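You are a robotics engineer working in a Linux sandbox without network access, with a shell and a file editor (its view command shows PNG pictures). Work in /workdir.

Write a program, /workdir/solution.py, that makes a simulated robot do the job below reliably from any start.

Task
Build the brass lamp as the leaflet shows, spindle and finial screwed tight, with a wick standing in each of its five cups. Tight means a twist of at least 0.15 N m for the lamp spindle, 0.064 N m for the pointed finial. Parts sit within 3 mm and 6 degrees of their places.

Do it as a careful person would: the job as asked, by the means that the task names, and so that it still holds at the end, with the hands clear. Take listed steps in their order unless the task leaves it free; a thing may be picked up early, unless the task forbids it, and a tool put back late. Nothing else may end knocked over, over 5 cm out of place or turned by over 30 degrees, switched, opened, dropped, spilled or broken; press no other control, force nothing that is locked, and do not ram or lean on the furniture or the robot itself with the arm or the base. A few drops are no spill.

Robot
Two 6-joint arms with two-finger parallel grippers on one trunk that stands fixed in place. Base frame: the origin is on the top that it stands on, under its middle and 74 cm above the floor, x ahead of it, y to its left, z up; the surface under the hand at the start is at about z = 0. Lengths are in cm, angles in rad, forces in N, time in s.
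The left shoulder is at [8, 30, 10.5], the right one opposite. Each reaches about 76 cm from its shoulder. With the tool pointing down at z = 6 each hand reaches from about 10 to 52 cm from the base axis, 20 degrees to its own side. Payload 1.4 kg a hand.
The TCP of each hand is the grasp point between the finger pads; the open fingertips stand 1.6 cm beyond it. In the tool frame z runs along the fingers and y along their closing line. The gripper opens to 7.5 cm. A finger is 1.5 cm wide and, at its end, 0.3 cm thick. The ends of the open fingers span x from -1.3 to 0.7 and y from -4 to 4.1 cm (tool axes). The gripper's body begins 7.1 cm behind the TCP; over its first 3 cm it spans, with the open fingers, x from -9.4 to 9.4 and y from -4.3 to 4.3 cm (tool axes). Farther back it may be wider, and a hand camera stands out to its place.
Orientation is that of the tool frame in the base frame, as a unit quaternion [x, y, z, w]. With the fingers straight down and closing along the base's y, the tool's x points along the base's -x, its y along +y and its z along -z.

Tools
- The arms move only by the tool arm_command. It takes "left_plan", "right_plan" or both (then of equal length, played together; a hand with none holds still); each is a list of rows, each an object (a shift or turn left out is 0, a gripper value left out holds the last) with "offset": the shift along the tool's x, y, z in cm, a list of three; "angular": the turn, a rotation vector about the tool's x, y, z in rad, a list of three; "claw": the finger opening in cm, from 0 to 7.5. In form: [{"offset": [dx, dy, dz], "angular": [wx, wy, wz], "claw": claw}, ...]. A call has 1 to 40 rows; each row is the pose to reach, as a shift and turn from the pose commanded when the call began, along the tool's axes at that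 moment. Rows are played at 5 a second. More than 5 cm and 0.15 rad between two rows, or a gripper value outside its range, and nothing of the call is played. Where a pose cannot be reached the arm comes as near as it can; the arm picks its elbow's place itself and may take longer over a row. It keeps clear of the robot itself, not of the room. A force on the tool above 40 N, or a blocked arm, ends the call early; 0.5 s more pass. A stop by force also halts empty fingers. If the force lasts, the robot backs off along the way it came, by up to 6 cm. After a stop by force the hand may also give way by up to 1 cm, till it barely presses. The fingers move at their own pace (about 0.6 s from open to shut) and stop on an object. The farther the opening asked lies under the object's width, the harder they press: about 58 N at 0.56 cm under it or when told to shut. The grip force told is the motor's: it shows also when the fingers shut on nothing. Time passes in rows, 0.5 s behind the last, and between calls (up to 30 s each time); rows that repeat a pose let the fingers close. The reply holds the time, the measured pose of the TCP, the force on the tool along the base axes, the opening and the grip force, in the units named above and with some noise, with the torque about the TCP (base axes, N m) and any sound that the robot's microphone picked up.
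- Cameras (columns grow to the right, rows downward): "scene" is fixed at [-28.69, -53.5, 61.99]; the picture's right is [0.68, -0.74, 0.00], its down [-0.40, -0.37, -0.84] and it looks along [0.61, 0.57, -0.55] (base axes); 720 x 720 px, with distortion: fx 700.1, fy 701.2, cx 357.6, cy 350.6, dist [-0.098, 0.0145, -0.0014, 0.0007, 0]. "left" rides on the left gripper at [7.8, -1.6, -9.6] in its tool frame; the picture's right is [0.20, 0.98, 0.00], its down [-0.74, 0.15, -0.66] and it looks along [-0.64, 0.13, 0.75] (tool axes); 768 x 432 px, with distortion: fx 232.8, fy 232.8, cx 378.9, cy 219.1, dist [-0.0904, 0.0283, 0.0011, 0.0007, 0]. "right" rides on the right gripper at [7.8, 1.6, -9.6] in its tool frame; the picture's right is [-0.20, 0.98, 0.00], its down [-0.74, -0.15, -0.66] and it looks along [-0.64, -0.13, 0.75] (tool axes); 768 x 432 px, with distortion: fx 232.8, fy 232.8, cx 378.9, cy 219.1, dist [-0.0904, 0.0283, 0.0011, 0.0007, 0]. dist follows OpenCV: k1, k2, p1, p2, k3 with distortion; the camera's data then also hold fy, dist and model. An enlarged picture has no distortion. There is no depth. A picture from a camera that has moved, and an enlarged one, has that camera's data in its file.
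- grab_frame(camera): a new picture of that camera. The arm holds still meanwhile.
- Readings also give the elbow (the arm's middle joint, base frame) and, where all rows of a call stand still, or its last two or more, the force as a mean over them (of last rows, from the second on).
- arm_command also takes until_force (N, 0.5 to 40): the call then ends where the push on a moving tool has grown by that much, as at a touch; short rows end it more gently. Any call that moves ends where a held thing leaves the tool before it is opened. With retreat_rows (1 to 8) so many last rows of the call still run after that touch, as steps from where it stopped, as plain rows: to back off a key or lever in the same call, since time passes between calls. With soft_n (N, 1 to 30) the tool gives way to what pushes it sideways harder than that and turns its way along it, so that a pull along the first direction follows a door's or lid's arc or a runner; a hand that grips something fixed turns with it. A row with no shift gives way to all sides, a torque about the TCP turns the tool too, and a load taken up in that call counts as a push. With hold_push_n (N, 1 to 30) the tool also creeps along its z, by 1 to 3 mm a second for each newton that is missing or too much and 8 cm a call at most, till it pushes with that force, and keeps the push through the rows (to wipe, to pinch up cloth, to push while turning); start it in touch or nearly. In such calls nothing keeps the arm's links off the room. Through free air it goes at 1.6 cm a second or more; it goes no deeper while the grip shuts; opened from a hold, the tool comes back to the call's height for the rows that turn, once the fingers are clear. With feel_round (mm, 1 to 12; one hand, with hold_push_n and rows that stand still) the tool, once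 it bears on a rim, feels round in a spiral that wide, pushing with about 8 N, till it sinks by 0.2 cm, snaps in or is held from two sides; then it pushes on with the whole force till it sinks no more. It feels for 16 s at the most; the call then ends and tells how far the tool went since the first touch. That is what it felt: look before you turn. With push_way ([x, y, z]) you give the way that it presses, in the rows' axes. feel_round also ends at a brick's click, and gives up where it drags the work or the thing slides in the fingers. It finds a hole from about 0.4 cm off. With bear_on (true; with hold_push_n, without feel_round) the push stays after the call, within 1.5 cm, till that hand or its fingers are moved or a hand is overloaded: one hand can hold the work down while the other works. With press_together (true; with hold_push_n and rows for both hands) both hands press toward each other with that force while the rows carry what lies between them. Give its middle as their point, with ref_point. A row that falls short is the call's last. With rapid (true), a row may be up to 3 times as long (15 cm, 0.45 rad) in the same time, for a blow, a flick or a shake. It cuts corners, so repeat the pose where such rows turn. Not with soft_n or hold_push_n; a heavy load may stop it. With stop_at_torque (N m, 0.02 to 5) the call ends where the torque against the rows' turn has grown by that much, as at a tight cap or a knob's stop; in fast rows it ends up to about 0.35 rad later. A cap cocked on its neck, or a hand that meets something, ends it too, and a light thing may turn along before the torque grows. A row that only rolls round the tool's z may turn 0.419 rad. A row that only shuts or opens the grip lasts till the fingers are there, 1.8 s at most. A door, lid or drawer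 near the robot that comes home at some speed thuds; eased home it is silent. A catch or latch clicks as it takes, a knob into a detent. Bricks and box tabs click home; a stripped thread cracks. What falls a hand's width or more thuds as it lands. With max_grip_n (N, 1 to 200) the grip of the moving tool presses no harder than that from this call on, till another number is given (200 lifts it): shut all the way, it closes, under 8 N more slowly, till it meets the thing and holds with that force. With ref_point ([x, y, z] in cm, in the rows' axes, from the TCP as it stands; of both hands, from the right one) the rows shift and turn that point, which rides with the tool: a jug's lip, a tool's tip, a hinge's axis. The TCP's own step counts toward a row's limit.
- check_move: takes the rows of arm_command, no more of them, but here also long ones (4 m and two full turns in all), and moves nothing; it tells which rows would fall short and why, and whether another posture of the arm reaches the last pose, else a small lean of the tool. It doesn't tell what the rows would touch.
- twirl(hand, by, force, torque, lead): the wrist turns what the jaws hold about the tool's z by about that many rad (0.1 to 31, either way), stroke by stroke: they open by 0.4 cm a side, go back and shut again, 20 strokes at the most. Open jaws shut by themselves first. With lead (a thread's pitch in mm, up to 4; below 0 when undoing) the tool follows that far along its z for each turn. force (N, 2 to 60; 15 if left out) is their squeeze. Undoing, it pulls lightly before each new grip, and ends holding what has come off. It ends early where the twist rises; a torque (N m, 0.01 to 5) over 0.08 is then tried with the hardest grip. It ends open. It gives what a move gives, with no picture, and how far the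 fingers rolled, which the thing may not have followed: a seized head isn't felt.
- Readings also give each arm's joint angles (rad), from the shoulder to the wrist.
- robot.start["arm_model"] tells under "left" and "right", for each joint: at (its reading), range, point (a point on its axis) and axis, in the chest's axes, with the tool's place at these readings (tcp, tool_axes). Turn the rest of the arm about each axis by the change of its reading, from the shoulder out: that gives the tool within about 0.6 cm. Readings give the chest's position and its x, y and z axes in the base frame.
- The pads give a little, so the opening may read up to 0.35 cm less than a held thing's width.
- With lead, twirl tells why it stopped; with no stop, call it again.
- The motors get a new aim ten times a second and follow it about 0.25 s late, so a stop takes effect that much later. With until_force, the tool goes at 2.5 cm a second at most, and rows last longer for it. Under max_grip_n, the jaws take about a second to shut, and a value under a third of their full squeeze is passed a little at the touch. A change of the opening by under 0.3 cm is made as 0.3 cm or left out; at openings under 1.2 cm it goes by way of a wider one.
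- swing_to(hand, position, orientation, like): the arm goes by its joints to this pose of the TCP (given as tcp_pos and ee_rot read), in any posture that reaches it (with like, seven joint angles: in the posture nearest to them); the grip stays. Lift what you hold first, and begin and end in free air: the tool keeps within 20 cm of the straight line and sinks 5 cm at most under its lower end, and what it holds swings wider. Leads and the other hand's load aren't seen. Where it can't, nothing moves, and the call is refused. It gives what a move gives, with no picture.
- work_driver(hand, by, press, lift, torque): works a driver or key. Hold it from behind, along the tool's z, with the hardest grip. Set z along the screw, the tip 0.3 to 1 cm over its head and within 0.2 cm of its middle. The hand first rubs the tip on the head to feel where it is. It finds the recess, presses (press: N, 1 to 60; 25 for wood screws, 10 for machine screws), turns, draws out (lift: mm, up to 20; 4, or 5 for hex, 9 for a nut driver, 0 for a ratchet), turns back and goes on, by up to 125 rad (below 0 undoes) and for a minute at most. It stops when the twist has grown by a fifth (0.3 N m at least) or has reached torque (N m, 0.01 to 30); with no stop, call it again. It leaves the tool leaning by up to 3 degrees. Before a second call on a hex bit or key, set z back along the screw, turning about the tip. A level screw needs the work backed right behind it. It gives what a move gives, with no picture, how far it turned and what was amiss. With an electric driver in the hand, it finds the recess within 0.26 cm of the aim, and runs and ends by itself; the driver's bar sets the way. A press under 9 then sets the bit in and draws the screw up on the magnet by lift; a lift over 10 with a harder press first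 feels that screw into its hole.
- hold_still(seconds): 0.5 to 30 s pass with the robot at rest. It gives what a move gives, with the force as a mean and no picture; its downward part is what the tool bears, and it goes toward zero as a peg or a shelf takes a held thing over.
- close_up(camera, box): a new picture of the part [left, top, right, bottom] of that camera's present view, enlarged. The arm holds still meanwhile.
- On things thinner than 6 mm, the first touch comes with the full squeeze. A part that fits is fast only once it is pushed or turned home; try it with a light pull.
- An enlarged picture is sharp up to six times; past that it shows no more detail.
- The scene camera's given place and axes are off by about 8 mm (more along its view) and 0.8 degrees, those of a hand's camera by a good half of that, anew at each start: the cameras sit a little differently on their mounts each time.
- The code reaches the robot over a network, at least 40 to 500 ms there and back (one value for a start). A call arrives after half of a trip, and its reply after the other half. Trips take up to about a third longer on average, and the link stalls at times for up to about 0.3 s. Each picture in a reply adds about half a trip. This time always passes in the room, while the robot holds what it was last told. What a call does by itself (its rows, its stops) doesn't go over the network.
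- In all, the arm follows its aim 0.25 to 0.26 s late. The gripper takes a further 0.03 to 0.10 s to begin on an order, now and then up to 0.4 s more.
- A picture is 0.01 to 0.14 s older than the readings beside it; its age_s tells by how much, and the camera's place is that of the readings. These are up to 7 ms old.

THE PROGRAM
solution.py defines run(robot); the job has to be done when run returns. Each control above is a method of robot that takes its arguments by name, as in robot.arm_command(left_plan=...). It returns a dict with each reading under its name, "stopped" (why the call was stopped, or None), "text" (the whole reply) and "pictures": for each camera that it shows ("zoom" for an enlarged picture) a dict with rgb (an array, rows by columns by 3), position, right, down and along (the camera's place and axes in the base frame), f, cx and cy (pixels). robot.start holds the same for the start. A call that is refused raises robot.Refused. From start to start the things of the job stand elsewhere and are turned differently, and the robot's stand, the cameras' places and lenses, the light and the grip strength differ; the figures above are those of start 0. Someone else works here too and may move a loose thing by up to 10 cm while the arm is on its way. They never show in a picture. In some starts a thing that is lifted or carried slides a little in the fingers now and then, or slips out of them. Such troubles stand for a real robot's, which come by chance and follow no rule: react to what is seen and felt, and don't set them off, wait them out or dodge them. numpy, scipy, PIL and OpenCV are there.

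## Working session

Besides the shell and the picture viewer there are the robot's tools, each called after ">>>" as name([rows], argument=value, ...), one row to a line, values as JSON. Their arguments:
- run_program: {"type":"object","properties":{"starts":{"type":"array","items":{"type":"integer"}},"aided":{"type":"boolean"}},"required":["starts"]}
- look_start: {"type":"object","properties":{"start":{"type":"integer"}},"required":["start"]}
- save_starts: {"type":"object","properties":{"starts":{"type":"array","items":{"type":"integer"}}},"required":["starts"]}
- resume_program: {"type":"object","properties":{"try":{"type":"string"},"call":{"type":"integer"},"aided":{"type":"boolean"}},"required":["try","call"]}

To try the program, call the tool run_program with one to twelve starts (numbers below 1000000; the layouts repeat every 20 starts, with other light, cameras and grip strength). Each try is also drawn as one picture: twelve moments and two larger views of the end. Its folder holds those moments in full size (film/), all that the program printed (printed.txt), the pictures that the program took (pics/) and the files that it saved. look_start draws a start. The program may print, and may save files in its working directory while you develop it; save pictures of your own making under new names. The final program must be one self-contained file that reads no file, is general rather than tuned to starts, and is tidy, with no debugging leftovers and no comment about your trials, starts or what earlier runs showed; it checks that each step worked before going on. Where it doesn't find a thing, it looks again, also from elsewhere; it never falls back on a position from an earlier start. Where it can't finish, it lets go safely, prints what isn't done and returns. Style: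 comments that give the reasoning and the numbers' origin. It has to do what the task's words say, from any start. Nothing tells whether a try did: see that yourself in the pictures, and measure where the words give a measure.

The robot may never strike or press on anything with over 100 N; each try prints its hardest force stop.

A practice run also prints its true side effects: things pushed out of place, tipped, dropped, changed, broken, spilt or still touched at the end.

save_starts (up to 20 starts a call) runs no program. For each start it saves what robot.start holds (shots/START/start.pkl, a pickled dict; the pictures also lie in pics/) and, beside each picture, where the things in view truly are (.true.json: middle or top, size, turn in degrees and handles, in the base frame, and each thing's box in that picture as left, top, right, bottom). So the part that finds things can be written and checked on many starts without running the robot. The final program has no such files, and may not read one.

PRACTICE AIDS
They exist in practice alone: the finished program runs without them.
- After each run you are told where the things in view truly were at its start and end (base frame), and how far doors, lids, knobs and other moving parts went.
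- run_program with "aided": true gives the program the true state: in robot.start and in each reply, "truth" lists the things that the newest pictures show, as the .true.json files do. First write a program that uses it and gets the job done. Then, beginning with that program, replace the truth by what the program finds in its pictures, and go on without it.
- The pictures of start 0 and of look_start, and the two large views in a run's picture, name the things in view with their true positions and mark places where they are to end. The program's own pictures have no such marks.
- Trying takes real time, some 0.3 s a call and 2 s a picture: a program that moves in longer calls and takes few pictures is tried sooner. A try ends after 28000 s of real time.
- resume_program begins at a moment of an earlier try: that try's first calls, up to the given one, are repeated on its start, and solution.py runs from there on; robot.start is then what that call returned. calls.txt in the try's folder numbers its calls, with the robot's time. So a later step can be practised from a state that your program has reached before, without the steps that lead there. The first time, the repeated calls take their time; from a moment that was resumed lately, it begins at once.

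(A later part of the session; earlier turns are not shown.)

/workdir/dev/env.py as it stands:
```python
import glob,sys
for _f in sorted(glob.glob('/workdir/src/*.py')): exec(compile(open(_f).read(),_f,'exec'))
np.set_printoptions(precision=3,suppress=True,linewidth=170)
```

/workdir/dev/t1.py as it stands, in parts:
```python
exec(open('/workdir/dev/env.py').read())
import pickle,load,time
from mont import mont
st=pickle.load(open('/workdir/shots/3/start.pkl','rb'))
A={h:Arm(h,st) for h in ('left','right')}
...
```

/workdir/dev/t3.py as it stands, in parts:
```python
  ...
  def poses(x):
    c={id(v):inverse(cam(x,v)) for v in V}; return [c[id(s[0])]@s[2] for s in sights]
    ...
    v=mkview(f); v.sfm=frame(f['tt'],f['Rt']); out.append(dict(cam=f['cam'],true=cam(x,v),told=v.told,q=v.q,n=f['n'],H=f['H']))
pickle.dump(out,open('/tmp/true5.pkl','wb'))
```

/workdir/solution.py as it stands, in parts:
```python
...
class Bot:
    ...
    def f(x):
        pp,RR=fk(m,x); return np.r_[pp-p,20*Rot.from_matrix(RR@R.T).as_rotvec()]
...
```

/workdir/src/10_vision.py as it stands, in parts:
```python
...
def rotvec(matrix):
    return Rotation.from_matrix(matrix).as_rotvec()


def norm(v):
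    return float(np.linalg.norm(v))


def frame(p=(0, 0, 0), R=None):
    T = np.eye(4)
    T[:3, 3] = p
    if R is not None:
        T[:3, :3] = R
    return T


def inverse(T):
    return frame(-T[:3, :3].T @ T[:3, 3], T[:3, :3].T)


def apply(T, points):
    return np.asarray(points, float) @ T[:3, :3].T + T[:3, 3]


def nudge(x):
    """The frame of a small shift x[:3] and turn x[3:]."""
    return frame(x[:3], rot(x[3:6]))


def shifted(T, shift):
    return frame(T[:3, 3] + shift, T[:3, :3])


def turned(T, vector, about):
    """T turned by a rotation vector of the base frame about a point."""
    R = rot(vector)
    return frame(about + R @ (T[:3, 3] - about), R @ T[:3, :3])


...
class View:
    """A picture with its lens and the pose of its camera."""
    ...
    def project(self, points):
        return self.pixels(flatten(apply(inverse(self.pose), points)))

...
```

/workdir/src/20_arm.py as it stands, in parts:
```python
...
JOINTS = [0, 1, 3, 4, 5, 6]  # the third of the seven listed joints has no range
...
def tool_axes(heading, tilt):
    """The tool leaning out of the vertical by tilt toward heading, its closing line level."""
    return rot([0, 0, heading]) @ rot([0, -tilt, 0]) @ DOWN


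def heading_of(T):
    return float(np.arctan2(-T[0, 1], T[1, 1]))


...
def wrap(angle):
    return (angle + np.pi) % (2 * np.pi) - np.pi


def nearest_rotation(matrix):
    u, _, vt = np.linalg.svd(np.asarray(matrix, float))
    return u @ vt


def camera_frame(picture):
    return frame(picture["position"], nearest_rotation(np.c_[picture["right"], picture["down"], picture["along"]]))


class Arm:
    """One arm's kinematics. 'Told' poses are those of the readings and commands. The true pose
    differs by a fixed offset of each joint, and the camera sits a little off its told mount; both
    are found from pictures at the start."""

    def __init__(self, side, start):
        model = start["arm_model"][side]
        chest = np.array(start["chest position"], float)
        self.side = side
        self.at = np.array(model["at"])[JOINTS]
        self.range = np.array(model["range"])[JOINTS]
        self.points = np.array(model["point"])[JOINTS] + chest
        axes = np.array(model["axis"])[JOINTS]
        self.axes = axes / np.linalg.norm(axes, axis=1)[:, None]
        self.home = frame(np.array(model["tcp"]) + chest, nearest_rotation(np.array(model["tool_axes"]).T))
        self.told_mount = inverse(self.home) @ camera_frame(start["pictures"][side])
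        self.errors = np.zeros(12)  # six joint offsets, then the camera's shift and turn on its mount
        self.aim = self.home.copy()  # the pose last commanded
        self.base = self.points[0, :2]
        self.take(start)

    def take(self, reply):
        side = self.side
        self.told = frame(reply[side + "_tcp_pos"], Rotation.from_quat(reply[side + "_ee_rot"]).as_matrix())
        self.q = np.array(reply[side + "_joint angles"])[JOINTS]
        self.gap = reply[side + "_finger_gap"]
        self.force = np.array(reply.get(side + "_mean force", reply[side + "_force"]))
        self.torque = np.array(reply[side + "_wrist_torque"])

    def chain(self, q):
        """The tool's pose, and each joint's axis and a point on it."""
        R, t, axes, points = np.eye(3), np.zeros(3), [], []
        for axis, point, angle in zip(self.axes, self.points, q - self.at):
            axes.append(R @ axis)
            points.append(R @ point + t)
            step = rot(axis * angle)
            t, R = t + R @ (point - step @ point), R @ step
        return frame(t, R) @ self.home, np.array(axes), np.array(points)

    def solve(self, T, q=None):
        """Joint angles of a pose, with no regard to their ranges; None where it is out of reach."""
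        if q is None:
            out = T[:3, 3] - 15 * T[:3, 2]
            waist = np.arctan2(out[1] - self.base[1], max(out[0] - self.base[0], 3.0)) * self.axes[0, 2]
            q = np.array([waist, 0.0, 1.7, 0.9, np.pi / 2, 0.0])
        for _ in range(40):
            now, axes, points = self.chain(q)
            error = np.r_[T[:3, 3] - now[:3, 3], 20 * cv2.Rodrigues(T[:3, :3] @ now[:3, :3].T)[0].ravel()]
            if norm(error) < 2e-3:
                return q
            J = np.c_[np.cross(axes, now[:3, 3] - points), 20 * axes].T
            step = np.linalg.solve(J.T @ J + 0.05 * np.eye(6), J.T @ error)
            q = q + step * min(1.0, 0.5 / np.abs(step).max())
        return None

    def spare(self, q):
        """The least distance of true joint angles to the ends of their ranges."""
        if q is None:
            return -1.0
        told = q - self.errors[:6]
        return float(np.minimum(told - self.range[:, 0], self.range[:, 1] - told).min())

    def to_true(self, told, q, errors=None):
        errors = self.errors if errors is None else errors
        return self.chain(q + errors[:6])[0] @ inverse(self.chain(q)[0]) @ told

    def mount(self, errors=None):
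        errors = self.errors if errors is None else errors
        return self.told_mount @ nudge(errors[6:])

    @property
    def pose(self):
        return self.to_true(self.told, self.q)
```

View /tmp/m.png

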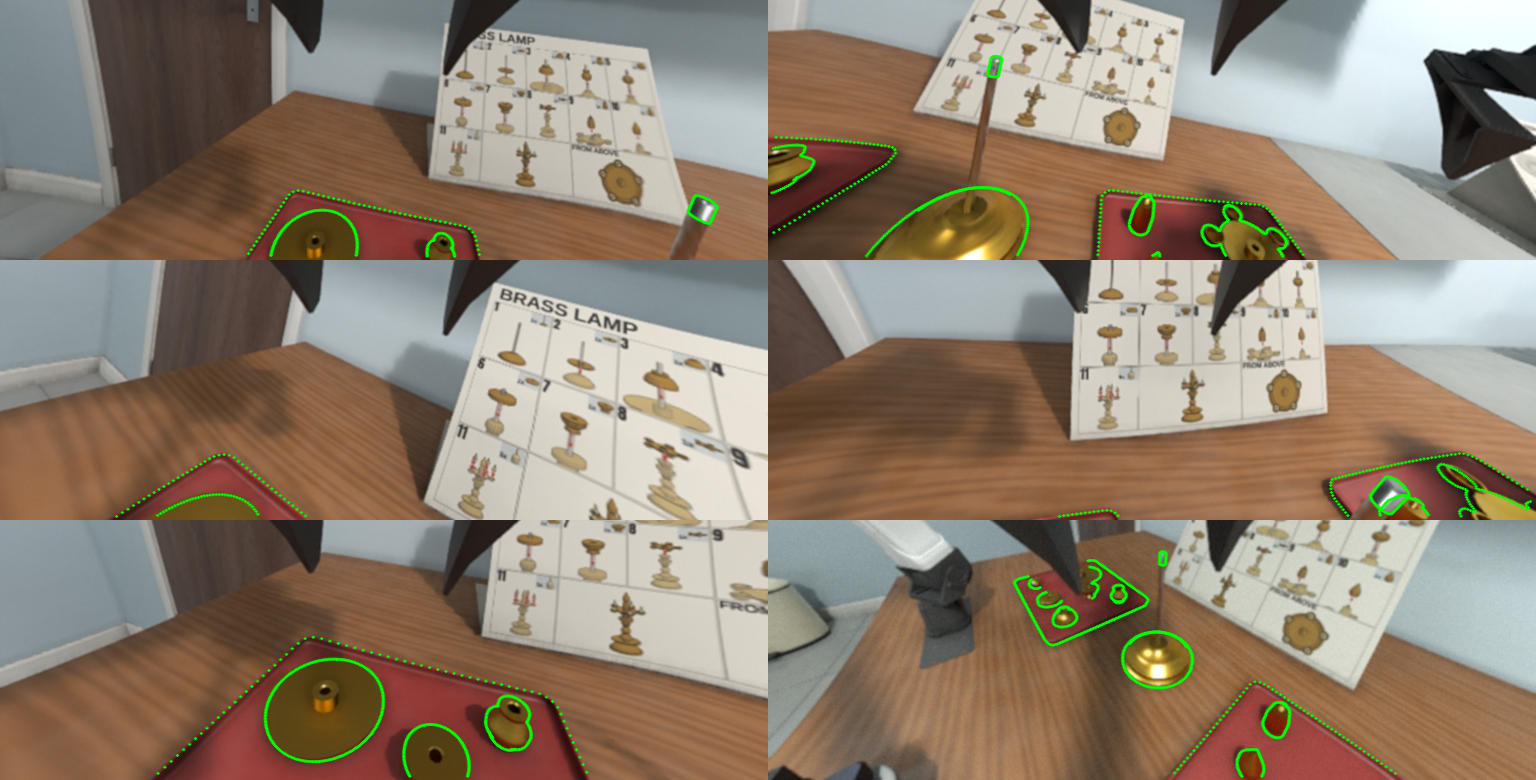

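```bash
cd /workdir/src; python3 - <<'E'
s=open('20_arm.py').read()
s=s[:s.index('class Arm:')]+'''class Arm:
    """One arm's kinematics. 'Told' poses are those of the readings and commands. The true pose
    differs by fixed errors of the joints, of the base and of the camera's mount (self.errors, found
    from pictures at the start), and by a little sag of each joint under the arm's weight."""

    # Expected size of the errors: joint offsets (the waist's is part of the base's), the camera's
    # shift and turn on its mount, the base's shift and turn, and the share by which the sag differs.
    SPREAD = np.r_[1e-4, [0.04] * 5, [0.35] * 3, [0.007] * 3, [1.0] * 3, [0.02] * 3, 0.5]
    WEIGHTS = np.array([1.4, 1.0, 0.45, 0.4, 0.6]) * 0.098  # links, in N m per cm of lever
    SAG = np.radians([0.0, 0.045, 0.1, 0.3, 1.2, 0.3])  # per N m; fitted to camera poses

    def __init__(self, side, start):
        model = start["arm_model"][side]
        chest = np.array(start["chest position"], float)
        self.side = side
        self.sign = 1.0 if side == "left" else -1.0
        self.at = np.array(model["at"])[JOINTS]
        self.range = np.array(model["range"])[JOINTS]
        self.points = np.array(model["point"])[JOINTS] + chest
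        axes = np.array(model["axis"])[JOINTS]
        self.axes = axes / np.linalg.norm(axes, axis=1)[:, None]
        self.home = frame(np.array(model["tcp"]) + chest, nearest_rotation(np.array(model["tool_axes"]).T))
        self.told_mount = inverse(self.home) @ camera_frame(start["pictures"][side])
        self.errors = np.zeros(len(self.SPREAD))
        self.base = np.r_[self.points[0, :2], 0.0]
        self.aim = self.home.copy()  # the told pose last commanded
        self.goal = self.home.copy()  # the true pose that was meant by it
        self.take(start)

    def take(self, reply):
        side = self.side
        self.told = frame(reply[side + "_tcp_pos"], Rotation.from_quat(reply[side + "_ee_rot"]).as_matrix())
        self.q = np.array(reply[side + "_joint angles"])[JOINTS]
        self.gap = reply[side + "_finger_gap"]
        self.force = np.array(reply.get(side + "_mean force", reply[side + "_force"]))
        self.torque = np.array(reply[side + "_wrist_torque"])

    def chain(self, q):
        """The tool's pose, and each joint's axis and a point on it."""
        R, t, axes, points = np.eye(3), np.zeros(3), [], []
        for axis, point, angle in zip(self.axes, self.points, q - self.at):
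            axes.append(R @ axis)
            points.append(R @ point + t)
            step = rot(axis * angle)
            t, R = t + R @ (point - step @ point), R @ step
        return frame(t, R) @ self.home, np.array(axes), np.array(points)

    def solve(self, T, q=None):
        """Joint angles of a told pose, with no regard to their ranges; None if out of reach."""
        if q is None:
            out = T[:3, 3] - 15 * T[:3, 2] - self.base
            q = np.array([np.arctan2(out[1], max(out[0], 3.0)) * self.axes[0, 2], 0.0, 1.7, 0.9, np.pi / 2, 0.0])
        for _ in range(40):
            now, axes, points = self.chain(q)
            error = np.r_[T[:3, 3] - now[:3, 3], 20 * cv2.Rodrigues(T[:3, :3] @ now[:3, :3].T)[0].ravel()]
            if norm(error) < 2e-3:
                return q
            J = np.c_[np.cross(axes, now[:3, 3] - points), 20 * axes].T
            step = np.linalg.solve(J.T @ J + 0.05 * np.eye(6), J.T @ error)
            q = q + step * min(1.0, 0.5 / np.abs(step).max())
        return None

    def sag(self, q):
        T, axes, p = self.chain(q)
        middles = np.array([(p[1] + p[2]) / 2, (p[2] + p[3]) / 2, p[4], p[5], apply(T, [-4, 0, -10])])
        moments = [self.WEIGHTS[j - 1:] @ (middles[j - 1:] - p[j]) for j in range(1, 6)]
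        return self.SAG * np.r_[0, np.sum(axes[1:] * np.cross(moments, -UP), 1)]

    def footing(self, errors):
        return shifted(turned(np.eye(4), errors[15:18], self.base), errors[12:15])

    def true_pose(self, q, errors=None, sag=None):
        errors = self.errors if errors is None else errors
        sag = self.sag(q) if sag is None else sag
        return self.footing(errors) @ self.chain(q + errors[:6] + sag * (1 + errors[18]))[0]

    def joints_for(self, T, near=None):
        """The told joint angles that put the tool truly at T; None if out of reach."""
        q = self.solve(inverse(self.footing(self.errors)) @ T, near)
        return None if q is None else q - self.errors[:6] - self.sag(q) * (1 + self.errors[18])

    def spare(self, q):
        """The least distance of joint angles to the ends of their ranges."""
        return -1.0 if q is None else float(np.minimum(q - self.range[:, 0], self.range[:, 1] - q).min())

    def mount(self, errors=None):
        return self.told_mount @ nudge((self.errors if errors is None else errors)[6:12])

    @property
    def pose(self):
        return self.true_pose(self.solve(self.told, self.q))

    def bearing(self, point):
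        return float(np.arctan2(point[1] - self.base[1], point[0] - self.base[0]))
'''
open('20_arm.py','w').write(s)
E
cat > 30_motion.py <<'E'
# --------------------------------------------------------------------------- moving and looking
class Trouble(Exception):
    """A step did not work."""


def between(A, B, w):
    """The pose a share w of the way from A to B: a straight line, turning evenly about the vertical."""
    turn = wrap(heading_of(B) - heading_of(A))
    rest = rotvec(rot([0, 0, -turn]) @ B[:3, :3] @ A[:3, :3].T)
    return frame(A[:3, 3] + w * (B[:3, 3] - A[:3, 3]), rot([0, 0, w * turn]) @ rot(w * rest) @ A[:3, :3])


def spaced(poses, speed, turn_speed=0.55):
    """Poses a row apart (5 rows a second) along the given ones, easing in and out."""
    legs = [max(norm(B[:3, 3] - A[:3, 3]) / speed, norm(rotvec(B[:3, :3] @ A[:3, :3].T)) / turn_speed, 1e-6)
            for A, B in zip(poses, poses[1:])]
    ends = np.r_[0, np.cumsum(legs)]
    count = int(np.ceil(ends[-1] * 5)) + (2 if ends[-1] > 0.4 else 0)
    pace = np.minimum(np.minimum(np.arange(1, count + 1), np.arange(count, 0, -1)) / 3, 1)
    rows = []
    for t in np.cumsum(pace) / pace.sum() * ends[-1]:
        k = min(np.searchsorted(ends, t) - 1, len(legs) - 1)
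        rows.append(between(poses[k], poses[k + 1], (t - ends[k]) / legs[k]))
    return rows


class Body:
    """The robot's calls, in true poses."""

    def __init__(self, robot):
        self.robot = robot
        self.left, self.right = Arm("left", robot.start), Arm("right", robot.start)

    def call(self, name, **arguments):
        reply = getattr(self.robot, name)(**arguments)
        if "left_tcp_pos" in reply:
            self.left.take(reply)
            self.right.take(reply)
        return reply

    def other(self, arm):
        return self.right if arm is self.left else self.left

    def told_poses(self, arm, poses):
        q, told = arm.q, []
        for T in poses:
            q = arm.joints_for(T, q)
            if q is None:
                raise Trouble("the %s arm cannot reach %s" % (arm.side, T[:3, 3].round(1)))
            told.append(arm.chain(q)[0])
        return told

    @staticmethod
    def rows(start, told):
        steps = [inverse(start) @ T for T in told]
        return [{"offset": S[:3, 3].tolist(), "angular": rotvec(S[:3, :3]).tolist()} for S in steps]

    def play(self, arm, poses, claw=None, keep_bias=False, **options):
        """Runs through true poses, a row each. With keep_bias the command keeps the lead over its
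        goal that earlier corrections gave it. Gives the reason of an early stop, or None."""
        told = self.told_poses(arm, [arm.goal] + poses)
        bias = arm.aim[:3, 3] - told[0][:3, 3]
        twist = rotvec(arm.aim[:3, :3] @ told[0][:3, :3].T)
        shares = np.ones(len(poses)) if keep_bias else np.linspace(1, 0, len(poses) + 1)[1:]
        told = [frame(T[:3, 3] + w * bias, rot(w * twist) @ T[:3, :3]) for T, w in zip(told[1:], shares)]
        for first in range(0, len(told), 40):
            part = told[first:first + 40]
            rows = self.rows(arm.aim, part)
            if claw is not None:
                rows[0]["claw"] = float(claw)
            reply = self.call("arm_command", **{arm.side + "_plan": rows}, **options)
            if reply["stopped"]:
                arm.aim, arm.goal = arm.told.copy(), arm.pose
                return reply["stopped"]
            arm.aim, arm.goal = part[-1], poses[first + len(part) - 1]
        return None

    def move(self, arm, *poses, speed=12.0, turn_speed=0.55, **options):
        return self.play(arm, spaced([arm.goal] + list(poses), speed, turn_speed), **options)

    def correct(self, arm, target, speed=4.0, **options):
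        """Moves by what the readings say is missing, which takes out sag and friction."""
        arm.goal = arm.pose
        return self.move(arm, target, speed=speed, keep_bias=True, **options)

    def settle(self, arm, target, within=0.08, tries=3):
        for _ in range(tries):
            if norm(arm.pose[:3, 3] - target[:3, 3]) < within:
                break
            self.correct(arm, target)
        arm.goal = target

    def jaws(self, arm, opening, force=None):
        options = {} if force is None else {"max_grip_n": force}
        return self.call("arm_command", **{arm.side + "_plan": [{"claw": float(opening)}] * 2}, **options)

    def anchor(self, arm):
        """Sends the arm to where it is, so that the commanded pose is known again."""
        self.call("swing_to", hand=arm.side, position=arm.told[:3, 3].tolist(),
                  orientation=Rotation.from_matrix(arm.told[:3, :3]).as_quat().tolist())

    def look(self, arm, points=None, margin=0.5):
        """A picture of a hand's camera: the whole, or enlarged round points with a margin in cm."""
        if points is None:
            picture = self.call("grab_frame", camera=arm.side)["pictures"][arm.side]
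        else:
            wide = View(self.robot.start["pictures"][arm.side], arm.pose @ arm.mount())
            uv = wide.project(points)
            pad = margin * wide.f[0] / norm(np.mean(points, 0) - wide.pose[:3, 3])
            # A sixth of the picture is the smallest box that still gains detail.
            half = wide.size / 2 * np.clip(((np.ptp(uv, axis=0) + 2 * pad) / wide.size).max(), 1 / 6, 0.95)
            middle = np.clip((uv.min(0) + uv.max(0)) / 2, half, wide.size - half)
            box = [int(v) for v in np.r_[middle - half, middle + half]]
            picture = self.call("close_up", camera=arm.side, box=box)["pictures"]["zoom"]
        q = arm.solve(camera_frame(picture) @ inverse(arm.told_mount), arm.q)
        view = View(picture, arm.true_pose(q) @ arm.mount())
        view.arm, view.q, view.gap = arm, q, arm.gap
        return view
E
cd ../dev; cat > logger.py <<'E'
import pickle as _pk
np.set_printoptions(precision=3,suppress=True,linewidth=170)
LOG=[]
_call=Body.call
def _logged(self,name,**k):
    r=_call(self,name,**k)
    LOG.append((name,k,{a:b for a,b in r.items() if a!='pictures'},{c:{a:b for a,b in p.items() if a!='rgb'} for c,p in r.get('pictures',{}).items()}))
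    if r['stopped']: print('STOP',len(LOG),name,r['stopped'])
    return r
Body.call=_logged
_run=run
def run(robot):
    try: _run(robot)
    finally:
        _pk.dump(LOG,open('log.pkl','wb'))
        _pk.dump({k:(v if k!='pictures' else {c:{a:b for a,b in p.items() if a!='rgb'} for c,p in v.items()}) for k,v in robot.start.items()},open('start.pkl','wb'))
E
cat > t4.py <<'E'
exec(open('/workdir/dev/env.py').read())
import pickle
from scipy.optimize import least_squares
st=pickle.load(open('/workdir/shots/3/start.pkl','rb'))
D=[d for d in pickle.load(open('/tmp/true5.pkl','rb')) if d['n']>60]
for d in D:
    w,v=np.linalg.eigh(np.linalg.inv(np.linalg.inv(d['H'])+np.diag([1e-6]*3+[1e-3]*3)));d['W']=(v*np.sqrt(w)).T
E={}
for h in ('left','right'):
    a=Arm(h,st)
    def res(x):
        out=[]
        for d in D:
            if d['cam']!=h: continue
            P=a.true_pose(d['q'],x)@a.mount(x)
            out.append(d['W']@np.r_[rotvec(d['true'][:3,:3]@P[:3,:3].T),d['true'][:3,3]-P[:3,3]])
        return np.r_[np.ravel(out),x/a.SPREAD]
    s=least_squares(res,np.zeros(19),loss='soft_l1',f_scale=2,max_nfev=30); E[h]=s.x.round(5).tolist(); print(h,s.cost)
open('/workdir/dev/err3.py','w').write('ERR3='+repr(E)+'\n'); print(E)
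E
python3 t4.py
cat > e4.py <<'E'
def run(robot):
    b=Body(robot); L,R=b.left,b.right
    for a in (L,R): a.errors=np.array(ERR3[a.side]); a.goal=a.pose
    T={t['name']:t for t in robot.start['truth']}
    def P(p,h,t): return frame(p,tool_axes(np.radians(h),np.radians(t)))
    def show(a,tag): print(tag,len(LOG),'err',a.pose[:3,3]-a.goal[:3,3],'F',a.force,'gap',a.gap)
    b.move(L,P([28,28,22],0,30)); b.move(R,P([28,-28,22],0,30))
    for rows in ([{'offset':[0,0,1]}],Body.rows(L.aim,b.told_poses(L,[P([24,28,10],0,38),P([24,28,2],0,38)]))):
        r=b.call('check_move',left_plan=rows); print({k:v for k,v in r.items()})
    tips=np.array([[0,y,z] for y in (-4.5,4.5) for z in (1.6,-3)])
    for a in (L,R):
        b.move(a,P([28,28*a.sign,26],0,65))
        for g in (7.5,5,2.5,0.0):
            b.jaws(a,g); print(a.gap); b.look(a,apply(a.pose,tips*[1,(g/2+1)/4.5,1]),0.5)
        b.jaws(a,7.5)
    showp=np.array([26,10,29.]); Rcam=P([26,-12,28],75,45)
    b.move(R,P([26,-22,28],45,45),Rcam)
    b.jaws(L,3.0); b.move(L,P(showp+[0,10,0],-15,45),P(showp,-15,45))
    b.look(R,apply(L.pose,[[0,0,1.6],[-9,0,-7],[1,0,-7]]),1.5); b.look(R,apply(L.pose,[[0,0,1.6],[-3,0,-2]]),1)
    b.move(L,P(showp,-90,50)); b.look(R,apply(L.pose,tips),1.0)
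    lamp=np.array([33.3,1.9,0]); seat=3.4
    # name, grip height over the part's bottom, diameter there, heading
    for n,gz,dia,hd,tilt in (('drip dish',1.15,2.0,25,35),('bell piece',2.0,2.2,-100,30),('vase piece',1.3,3.3,-40,30),('fluted ball',1.0,3.2,75,30),('wide ring',0.75,5.0,-70,30),('lotus piece',1.9,4.2,-10,30)):
        t=T[n]; c=np.r_[t['centre'][:2],0.4]; H=t['size'][2]
        G=P(c+[0,0,gz],hd,tilt); G=G@frame([0.2,0,-1.05]); hold=inverse(G)@frame(c)
        b.move(L,P([26,22,28],-20,35)); b.jaws(L,min(7.5,t['size'][0]+1.6 if n!='drip dish' else 4),200)
        b.move(L,shifted(G,[0,0,14]),shifted(G,[0,0,3])); b.correct(L,shifted(G,[0,0,1])); b.correct(L,G); b.settle(L,G); show(L,n+' at')
        pts=np.array([[x,y,z] for x in(-1,1) for y in (-1,1) for z in (0,1)])*[t['size'][0]/2.4,t['size'][0]/2.4,H]
        b.look(L,c+pts,0.3); b.jaws(L,0,30); show(L,'shut'); hold=inverse(L.pose)@frame(c)
        b.move(L,shifted(G,[0,0,4]),speed=6); show(L,'up'); b.look(L,apply(L.pose@hold,pts),0.3)
        b.move(L,shifted(G,[0,0,16]),P([26,22,28],-20,tilt),P(showp,-70,tilt)); show(L,'show')
        b.look(R,apply(L.pose@hold,pts),0.3); r=b.look(L,apply(L.pose@hold,pts),0.3)
        print(' truth',[t for t in LOG[-1][2]['truth'] if t['name']==n],(L.pose@hold)[:3,3])
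        hd2=np.degrees(L.bearing(lamp))
        def at(z): return frame(lamp+[0,0,z],rot([0,0,np.radians(hd2-hd)]))@inverse(hold)
        b.move(L,at(23),at(20.5)); b.correct(L,at(19.6)); b.correct(L,at(18.9)); b.settle(L,at(18.8),0.1); show(L,'over')
        both=np.r_[apply(L.pose@hold,pts),[lamp+[0,0,17]]]
        b.look(R,both,0.3); b.look(L,both,0.3)
        for z in (18.2,17.6,16.8):
            b.correct(L,at(z),speed=1.5); show(L,'z%.1f'%z)
            if L.pose[2,3]-at(z)[2,3]>0.3: break
        b.look(R,both,0.3)
        if L.pose[2,3]-at(z)[2,3]>0.3:
            print('blocked'); b.move(L,at(21)); break
        low=max(seat+0.1,18.4-gz-8.3)
        for z in np.linspace(16.8,low,4)[1:]: b.move(L,at(z),speed=4,keep_bias=True); show(L,'z%.1f'%z)
        b.jaws(L,dia+1.5,200); b.look(R); print(' truth',[t for t in LOG[-1][2]['truth'] if t['name'] in(n,'lamp foot')],LOG[-2][2]['text'][-200:])
        b.jaws(L,7.0); out=-L.goal[:3,2]*[1,1,0]; out/=norm(out)
        b.move(L,shifted(L.goal,out*5+[0,0,1]),frame(np.r_[L.goal[:2,3]+out[:2]*6,26],L.goal[:3,:3])); seat+=H
E
cat > mk.sh <<'E'
#!/bin/bash
cd /workdir; cat src/*.py "$@" dev/logger.py > solution.py; python3 -c "import ast;ast.parse(open('solution.py').read())"
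E
chmod +x mk.sh; ./mk.sh dev/err3.py dev/e4.py
```

```text
left 771.205933369992
right 113.13593584961978
{'left': [0.0, -0.01757, 0.04131, -0.07428, -0.00926, 0.00667, -0.00654, -0.04404, 0.00625, -0.00328, -0.02534, 0.04332, -0.08924, 0.01136, -0.03446, 0.00639, -0.02918, -0.00897, 0.00386], 'right': [0.0, 0.00738, -0.00698, -0.02916, 0.03614, -0.05639, -0.27667, -0.41002, 0.5865, 0.00863, -0.00787, 0.00624, -0.42359, 0.26983, 0.01524, 0.00012, -0.01669, 0.01491, -0.08317]}
```

>>> run_program(starts=[3], aided=true)

```text
start 3: the program ran to its end; ended at 284 s after 166 calls; force stops 2, the hardest at 53 N; side effects: none; picture: runs/007_start3/film.png
truly, at the start (base frame, cm): lamp foot middle [33.3, 1.9, 9.2], turned 37.0 degrees; drip dish middle [33.8, 34.3, 1.2], turned -88.0 degrees; bell piece middle [24.4, 19.5, 1.5], turned -88.0 degrees; vase piece middle [36.4, 19.5, 2.0], turned -88.0 degrees; fluted ball middle [23.0, 35.5, 1.4], turned -88.0 degrees; wide ring middle [23.9, 27.5, 1.0], turned -88.0 degrees; lotus piece middle [31.7, 24.6, 1.5], turned -88.0 degrees; five-cup oil dish middle [35.5, -30.3, 1.1], turned -86.0 degrees; ghee wick middle [23.6, -15.4, 1.9], turned 94.0 degrees; ghee wick middle [24.0, -20.3, 1.9], turned 94.0 degrees; ghee wick middle [24.4, -25.3, 1.9], turned 94.0 degrees; ghee wick middle [24.8, -30.3, 1.9], turned 94.0 degrees; ghee wick middle [25.2, -35.3, 1.9], turned 94.0 degrees; lamp spindle middle [37.4, -15.8, 2.6], turned 94.0 degrees; pointed finial middle [30.9, -16.3, 2.4], turned 94.0 degrees; red tray middle [31.6, -24.8, 0.6], turned -86.0 degrees
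truly, at the end (base frame, cm): 
2.094, -2.094]
chest position: [0.01, -0.01, 10.51]
chest axes: [[1.0, 0.0, 0.0], [0.0, 1.0, 0.0], [0.0, 0.0, 1.0]]
stops so far: 1, the hardest at 40 N
vase piece at 101 err [ 0.111 -0.088 -0.026] F [-0.8  0.4 -1.2] gap 4.9
shut 103 err [ 0.062 -0.098  0.001] F [ 0.39 -0.24 -0.31] gap 3.13
up 104 err [ 0.37  -0.238 -0.056] F [-0.5 -0.4 -2.2] gap 3.13
show 106 err [-0.021  3.135 -0.415] F [-0.7  0.4 -3.8] gap 3.13
 truth [{'name': 'vase piece', 'centre': [26.3, 12.8, 28.3], 'size': [3.3, 3.3, 3.2], 'yaw': -104.0, 'tilt': 0, 'foot_top_z': [26.6, 29.9]}] [26.357 12.673 26.478]
over 113 err [-0.026  0.012  0.062] F [ 0.7 -1.4  0.8] gap 3.13
z18.2 116 err [-0.024 -0.033  0.032] F [ 1.2 -0.4  1.3] gap 3.13
z17.6 117 err [-0.05   0.008  0.16 ] F [-0.9 -0.4 -0.9] gap 3.13
z16.8 118 err [ 0.075 -0.01  -0.093] F [ 0.4 -0.1 -0.4] gap 3.13
z14.1 120 err [ 0.028  0.061 -0.19 ] F [ 1.2 -0.9 -0.1] gap 3.13
z11.5 121 err [ 0.07   0.165 -0.282] F [ 1.7 -1.9 -0.7] gap 3.13
z8.8 122 err [ 0.051  0.168 -0.058] F [-0.5 -0.1  0.8] gap 3.13
 truth [{'name': 'lamp foot', 'centre': [33.3, 1.9, 9.2], 'size': [11.2, 11.2, 18.4], 'yaw': 37.0, 'tilt': 0, 'foot_top_z': [0.0, 18.4]}, {'name': 'vase piece', 'centre': [33.4, 1.9, 6.4], 'size': [3.3, 3.3, 3.2], 'yaw': -94.0, 'tilt': 0, 'foot_top_z': [4.8, 8.0]}] eft joints allow a turn about the tool's z of: [2.094, -2.094]
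chest position: [0.01, -0.01, 10.51]
chest axes: [[1.0, 0.0, 0.0], [0.0, 1.0, 0.0], [0.0, 0.0, 1.0]]
stops so far: 1, the hardest at 40 N
STOP 131 arm_command stopped in row 6 (left hand): the force on the tool passed its limit at 53 N (the readings are from after the stop); the commanded pose is now the measured one
fluted ball at 134 err [-0.021  0.151  0.003] F [ 0.7 -1.   0. ] gap 4.84
shut 136 err [0.176 0.199 0.055] F [ 0.32 -0.7   0.33] gap 3.02
up 137 err [-0.287 -0.141  0.073] F [ 0.8  0.5 -2.1] gap 3.02
show 139 err [ -3.013  24.612 -11.735] F [-0.2  0.2 -1.5] gap 3.02
 truth [{'name': 'fluted ball', 'centre': [22.2, 35.3, 16.5], 'size': [3.2, 3.2, 2.0], 'yaw': -88.0, 'tilt': 1, 'foot_top_z': [15.4, 17.5]}] [22.979 35.076 15.398]
STOP 155 arm_command stopped in row 12 (left hand): the held thing left the tool; the commanded pose is now the measured one
over 155 err [-20.204  46.725  -4.564] F [-0.2  0.3  1. ] gap 1.39
z18.2 162 err [ 0.226  0.194 -0.04 ] F [-2.   1.7 -1. ] gap 0.0
z17.6 163 err [ 0.048 -0.017  0.176] F [0.1 0.5 6.9] gap 0.0
z16.8 164 err [0.085 0.075 0.822] F [-2.7  4.  16.8] gap 0.0
blocked
```

```bash
cd /workdir/runs/007_start3; cut -c1-420 printed.txt | head -75 | grep -v "^chest"; python3 - <<'E'
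import pickle
log=pickle.load(open('log.pkl','rb'))
for i,l in enumerate(log):
    t=[x for x in l[2]['text'].split('\n') if not any(x.startswith(k) for k in('time','left_','right_','chest','left joints','right joints','stops so'))]
    if l[0] not in('close_up','grab_frame','check_move') and t: print(i+1,l[0],str(t)[:330])
E
```

```text
{'stopped': None, 'text': 'every row is in reach', 'every row is in reach': '', 'truth': [{'name': 'lamp foot', 'centre': [33.3, 1.9, 9.2], 'size': [11.2, 11.2, 18.4], 'yaw': 37.0, 'tilt': 0, 'foot_top_z': [0.0, 18.4]}, {'name': 'drip dish', 'centre': [33.8, 34.3, 1.2], 'size': [9.9, 9.9, 1.6], 'yaw': -88.0, 'tilt': 0, 'foot_top_z': [0.4, 2.0]}, {'name': 'bell piece', 'centre': [24.4, 19.5, 1.5], 'size': [4.4, 4.4, 2
{'stopped': None, 'text': "left hand would fall short: row 1, 2 (row 1: the arm would meet the robot's body; short by 0.7 cm and 0.0 rad; no clear posture reaches the last pose from here; it does with the tool turned by [0.157, 0.192, 0.105] rad about the base axes)", 'left hand would fall short': "row 1, 2 (row 1: the arm would meet the robot's body; short by 0.7 cm and 0.0 rad; no clear posture reaches the last pos
7.5
5.01
2.5
0.0
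7.5
5.01
2.5
0.0
drip dish at 36 err [-0.037  0.027 -0.047] F [ 0.4 -0.3  0.2] gap 4.03
shut 38 err [ 0.116 -0.064 -0.084] F [ 0.08 -0.14  2.  ] gap 2.12
up 39 err [-0.134 -0.185 -0.257] F [-1.6  0.9 -3. ] gap 2.12
show 41 err [ 0.069  0.249 -0.112] F [-1.   1.2 -4.4] gap 2.12
 truth [{'name': 'drip dish', 'centre': [26.3, 9.7, 27.8], 'size': [9.9, 9.9, 1.6], 'yaw': 179.0, 'tilt': 1, 'foot_top_z': [26.9, 28.7]}] [26.424  9.687 27.065]
over 49 err [ 0.195 -0.198  0.307] F [ 0.8 -0.3 -1.6] gap 2.12
z18.2 52 err [-0.035  0.149 -0.243] F [ 2.  -1.6 -0.4] gap 2.12
z17.6 53 err [-0.108  0.127 -0.08 ] F [ 2.4 -1.9  0.1] gap 2.12
z16.8 54 err [-0.078  0.124 -0.088] F [ 1.5 -1.4 -0.7] gap 2.12
z14.2 56 err [-0.056  0.17  -0.019] F [ 1.3 -2.  -0.5] gap 2.12
z11.6 57 err [-0.086  0.168 -0.006] F [ 1.3 -1.2 -2.1] gap 2.12
z8.9 58 err [-0.105  0.192  0.145] F [ 0.  -0.2 -1.2] gap 2.12
 truth [{'name': 'lamp foot', 'centre': [33.3, 1.9, 9.2], 'size': [11.2, 11.2, 18.4], 'yaw': 37.0, 'tilt': 0, 'foot_top_z': [0.0, 18.4]}, {'name': 'drip dish', 'centre': [33.3, 1.8, 4.0], 'size': [9.9, 9.9, 1.6], 'yaw': -157.0, 'tilt': 0, 'foot_top_z': [3.2, 4.8]}] 7]
right_elbow: [1.6, -32.08, 36.0]
left joints allow a turn about the tool's z of: [2.094, -2.094]
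bell piece at 67 err [-0.004  0.04   0.007] F [0.3 0.7 1.5] gap 6.02
shut 69 err [-0.228 -0.153  0.113] F [-0.39  0.51  3.4 ] gap 2.11
STOP 70 arm_command stopped in row 6 (left hand): the held thing left the tool; the commanded pose is now the measured one
up 70 err [0. 0. 0.] F [ 0.6 -0.1  1. ] gap 0.0
show 72 err [ -1.198  10.056 -10.965] F [-0.4 -0.3  0.7] gap 0.0
 truth [{'name': 'bell piece', 'centre': [26.1, 19.4, 1.5], 'size': [4.4, 4.4, 2.2], 'yaw': -82.0, 'tilt': 0, 'foot_top_z': [0.4, 2.6]}] [25.036 19.531 15.118]
over 80 err [-0.032  0.07  -0.023] F [ 1.6 -2.2  0.5] gap 0.0
z18.2 83 err [-0.23  -0.091  0.029] F [ 1.8 -1.2  0.9] gap 0.0
z17.6 84 err [-0.017 -0.28   0.166] F [ 1.1 -0.8  0.7] gap 0.0
z16.8 85 err [ 0.089 -0.056 -0.007] F [ 0.7 -1.2  3.3] gap 0.0
z13.9 87 err [ 0.357 -0.495  1.976] F [-7.9  8.2 29.8] gap 0.0
STOP 88 arm_command stopped in row 3 (left hand): the force on the tool passed its limit at 40 N (the readings are from after the stop); the commanded pose is now the measured one
z11.0 88 err [0. 0. 0.] F [-0.4 -0.7 -0.9] gap 0.0
z8.1 89 err [ 3.037 -3.079  3.274] F [ 3.  -5.6 13.6] gap 0.0
 truth [{'name': 'lamp foot', 'centre': [33.3, 1.9, 9.2], 'size': [11.2, 11.2, 18.4], 'yaw': 37.0, 'tilt': 0, 'foot_top_z': [0.0, 18.4]}, {'name': 'bell piece', 'centre': [26.1, 19.4, 1.5], 'size': [4.4, 4.4, 2.2], 'yaw': -82.0, 'tilt': 0, 'foot_top_z': [0.4, 2.6]}] eft joints allow a turn about the tool's z of: [2.094, -2.094]
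stops so far: 1, the hardest at 40 N
vase piece at 101 err [ 0.111 -0.088 -0.026] F [-0.8  0.4 -1.2] gap 4.9
shut 103 err [ 0.062 -0.098  0.001] F [ 0.39 -0.24 -0.31] gap 3.13
up 104 err [ 0.37  -0.238 -0.056] F [-0.5 -0.4 -2.2] gap 3.13
show 106 err [-0.021  3.135 -0.415] F [-0.7  0.4 -3.8] gap 3.13
 truth [{'name': 'vase piece', 'centre': [26.3, 12.8, 28.3], 'size': [3.3, 3.3, 3.2], 'yaw': -104.0, 'tilt': 0, 'foot_top_z': [26.6, 29.9]}] [26.357 12.673 26.478]
over 113 err [-0.026  0.012  0.062] F [ 0.7 -1.4  0.8] gap 3.13
z18.2 116 err [-0.024 -0.033  0.032] F [ 1.2 -0.4  1.3] gap 3.13
z17.6 117 err [-0.05   0.008  0.16 ] F [-0.9 -0.4 -0.9] gap 3.13
z16.8 118 err [ 0.075 -0.01  -0.093] F [ 0.4 -0.1 -0.4] gap 3.13
z14.1 120 err [ 0.028  0.061 -0.19 ] F [ 1.2 -0.9 -0.1] gap 3.13
z11.5 121 err [ 0.07   0.165 -0.282] F [ 1.7 -1.9 -0.7] gap 3.13
z8.8 122 err [ 0.051  0.168 -0.058] F [-0.5 -0.1  0.8] gap 3.13
 truth [{'name': 'lamp foot', 'centre': [33.3, 1.9, 9.2], 'size': [11.2, 11.2, 18.4], 'yaw': 37.0, 'tilt': 0, 'foot_top_z': [0.0, 18.4]}, {'name': 'vase piece', 'centre': [33.4, 1.9, 6.4], 'size': [3.3, 3.3, 3.2], 'yaw': -94.0, 'tilt': 0, 'foot_top_z': [4.8, 8.0]}] eft joints allow a turn about the tool's z of: [2.094, -2.094]
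stops so far: 1, the hardest at 40 N
STOP 131 arm_command stopped in row 6 (left hand): the force on the tool passed its limit at 53 N (the readings are from after the stop); the commanded pose is now the measured one
fluted ball at 134 err [-0.021  0.151  0.003] F [ 0.7 -1.   0. ] gap 4.84
shut 136 err [0.176 0.199 0.055] F [ 0.32 -0.7   0.33] gap 3.02
up 137 err [-0.287 -0.141  0.073] F [ 0.8  0.5 -2.1] gap 3.02
show 139 err [ -3.013  24.612 -11.735] F [-0.2  0.2 -1.5] gap 3.02
 truth [{'name': 'fluted ball', 'centre': [22.2, 35.3, 16.5], 'size': [3.2, 3.2, 2.0], 'yaw': -88.0, 'tilt': 1, 'foot_top_z': [15.4, 17.5]}] [22.979 35.076 15.398]
STOP 155 arm_command stopped in row 12 (left hand): the held thing left the tool; the commanded pose is now the measured one
over 155 err [-20.204  46.725  -4.564] F [-0.2  0.3  1. ] gap 1.39
z18.2 162 err [ 0.226  0.194 -0.04 ] F [-2.   1.7 -1. ] gap 0.0
z17.6 163 err [ 0.048 -0.017  0.176] F [0.1 0.5 6.9] gap 0.0
z16.8 164 err [0.085 0.075 0.822] F [-2.7  4.  16.8] gap 0.0
blocked
65 arm_command ['left hand out of reach, approached as far as the arm can: row 14 (row 14: joint 4 at its end (1 is at the shoulder); short by 0.7 cm and 0.105 rad)']
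70 arm_command ['left hand out of reach, approached as far as the arm can: row 6 (row 6: joint 4 at its end (1 is at the shoulder); short by 1.1 cm and 0.017 rad)', 'heard: thud', 'stopped in row 6 (left hand): the held thing left the tool; the commanded pose is now the measured one']
72 arm_command ['left hand out of reach, approached as far as the arm can: row 1 (row 1: joint 4 at its end (1 is at the shoulder); short by 0.3 cm and 0.017 rad)']
88 arm_command ['stopped in row 3 (left hand): the force on the tool passed its limit at 40 N (the readings are from after the stop); the commanded pose is now the measured one']
106 arm_command ['left hand out of reach, approached as far as the arm can: row 19 (row 19: joint 4 at its end (1 is at the shoulder); short by 1.5 cm and 0.105 rad)']
129 arm_command ['left hand out of reach, approached as far as the arm can: row 10 (row 10: joint 4 at its end (1 is at the shoulder); short by 1.0 cm and 0.105 rad)']
131 arm_command ['stopped in row 6 (left hand): the force on the tool passed its limit at 53 N (the readings are from after the stop); the commanded pose is now the measured one']
139 arm_command ['left hand out of reach, approached as far as the arm can: row 6 (row 6: joint 4 at its end (1 is at the shoulder); short by 0.7 cm and 0.0 rad)']
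143 arm_command ['left hand out of reach, approached as far as the arm can: row 38 (row 38: joint 4 at its end (1 is at the shoulder); short by 0.9 cm and 0.052 rad)']
144 arm_command ['left hand out of reach, approached as far as the arm can: row 1 (row 1: joint 4 at its end (1 is at the shoulder); short by 0.7 cm and 0.035 rad)']
145 arm_command ['left hand out of reach, approached as far as the arm can: row 2 (row 2: joint 4 at its end (1 is at the shoulder); short by 0.5 cm and 0.0 rad)']
146 arm_command ['left hand out of reach, approached as far as the arm can: row 2 (row 2: joint 4 at its end (1 is at the shoulder); short by 0.8 cm and 0.017 rad)']
147 arm_command ['left hand out of reach, approached as far as the arm can: row 3 (row 3: joint 4 at its end (1 is at the shoulder); short by 0.9 cm and 0.017 rad)']
148 arm_command ['left hand out of reach, approached as far as the arm can: row 4 (row 4: joint 4 at its end (1 is at the shoulder); short by 0.8 cm and 0.017 rad)']
149 arm_command ['left hand out of reach, approached as far as the arm can: row 8 (row 8: joint 4 at its end (1 is at the shoulder); short by 0.8 cm and 0.017 rad)']
150 arm_command ['left hand out of reach, approached as far as the arm can: row 7 (row 7: joint 4 at its end (1 is at the shoulder); short by 0.8 cm and 0.017 rad)']
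151 arm_command ['left hand out of reach, approached as far as the arm can: row 6 (row 6: joint 4 at its end (1 is at the shoulder); short by 0.8 cm and 0.017 rad)']
152 arm_command ['left hand out of reach, approached as far as the arm can: row 9 (row 9: joint 4 at its end (1 is at the shoulder); short by 0.8 cm and 0.017 rad)']
153 arm_command ['left hand out of reach, approached as far as the arm can: row 5 (row 5: joint 4 at its end (1 is at the shoulder); short by 0.8 cm and 0.017 rad)']
154 arm_command ['left hand out of reach, approached as far as the arm can: row 5 (row 5: joint 4 at its end (1 is at the shoulder); short by 0.8 cm and 0.017 rad)']
155 arm_command ['heard: thud', 'stopped in row 12 (left hand): the held thing left the tool; the commanded pose is now the measured one']
```

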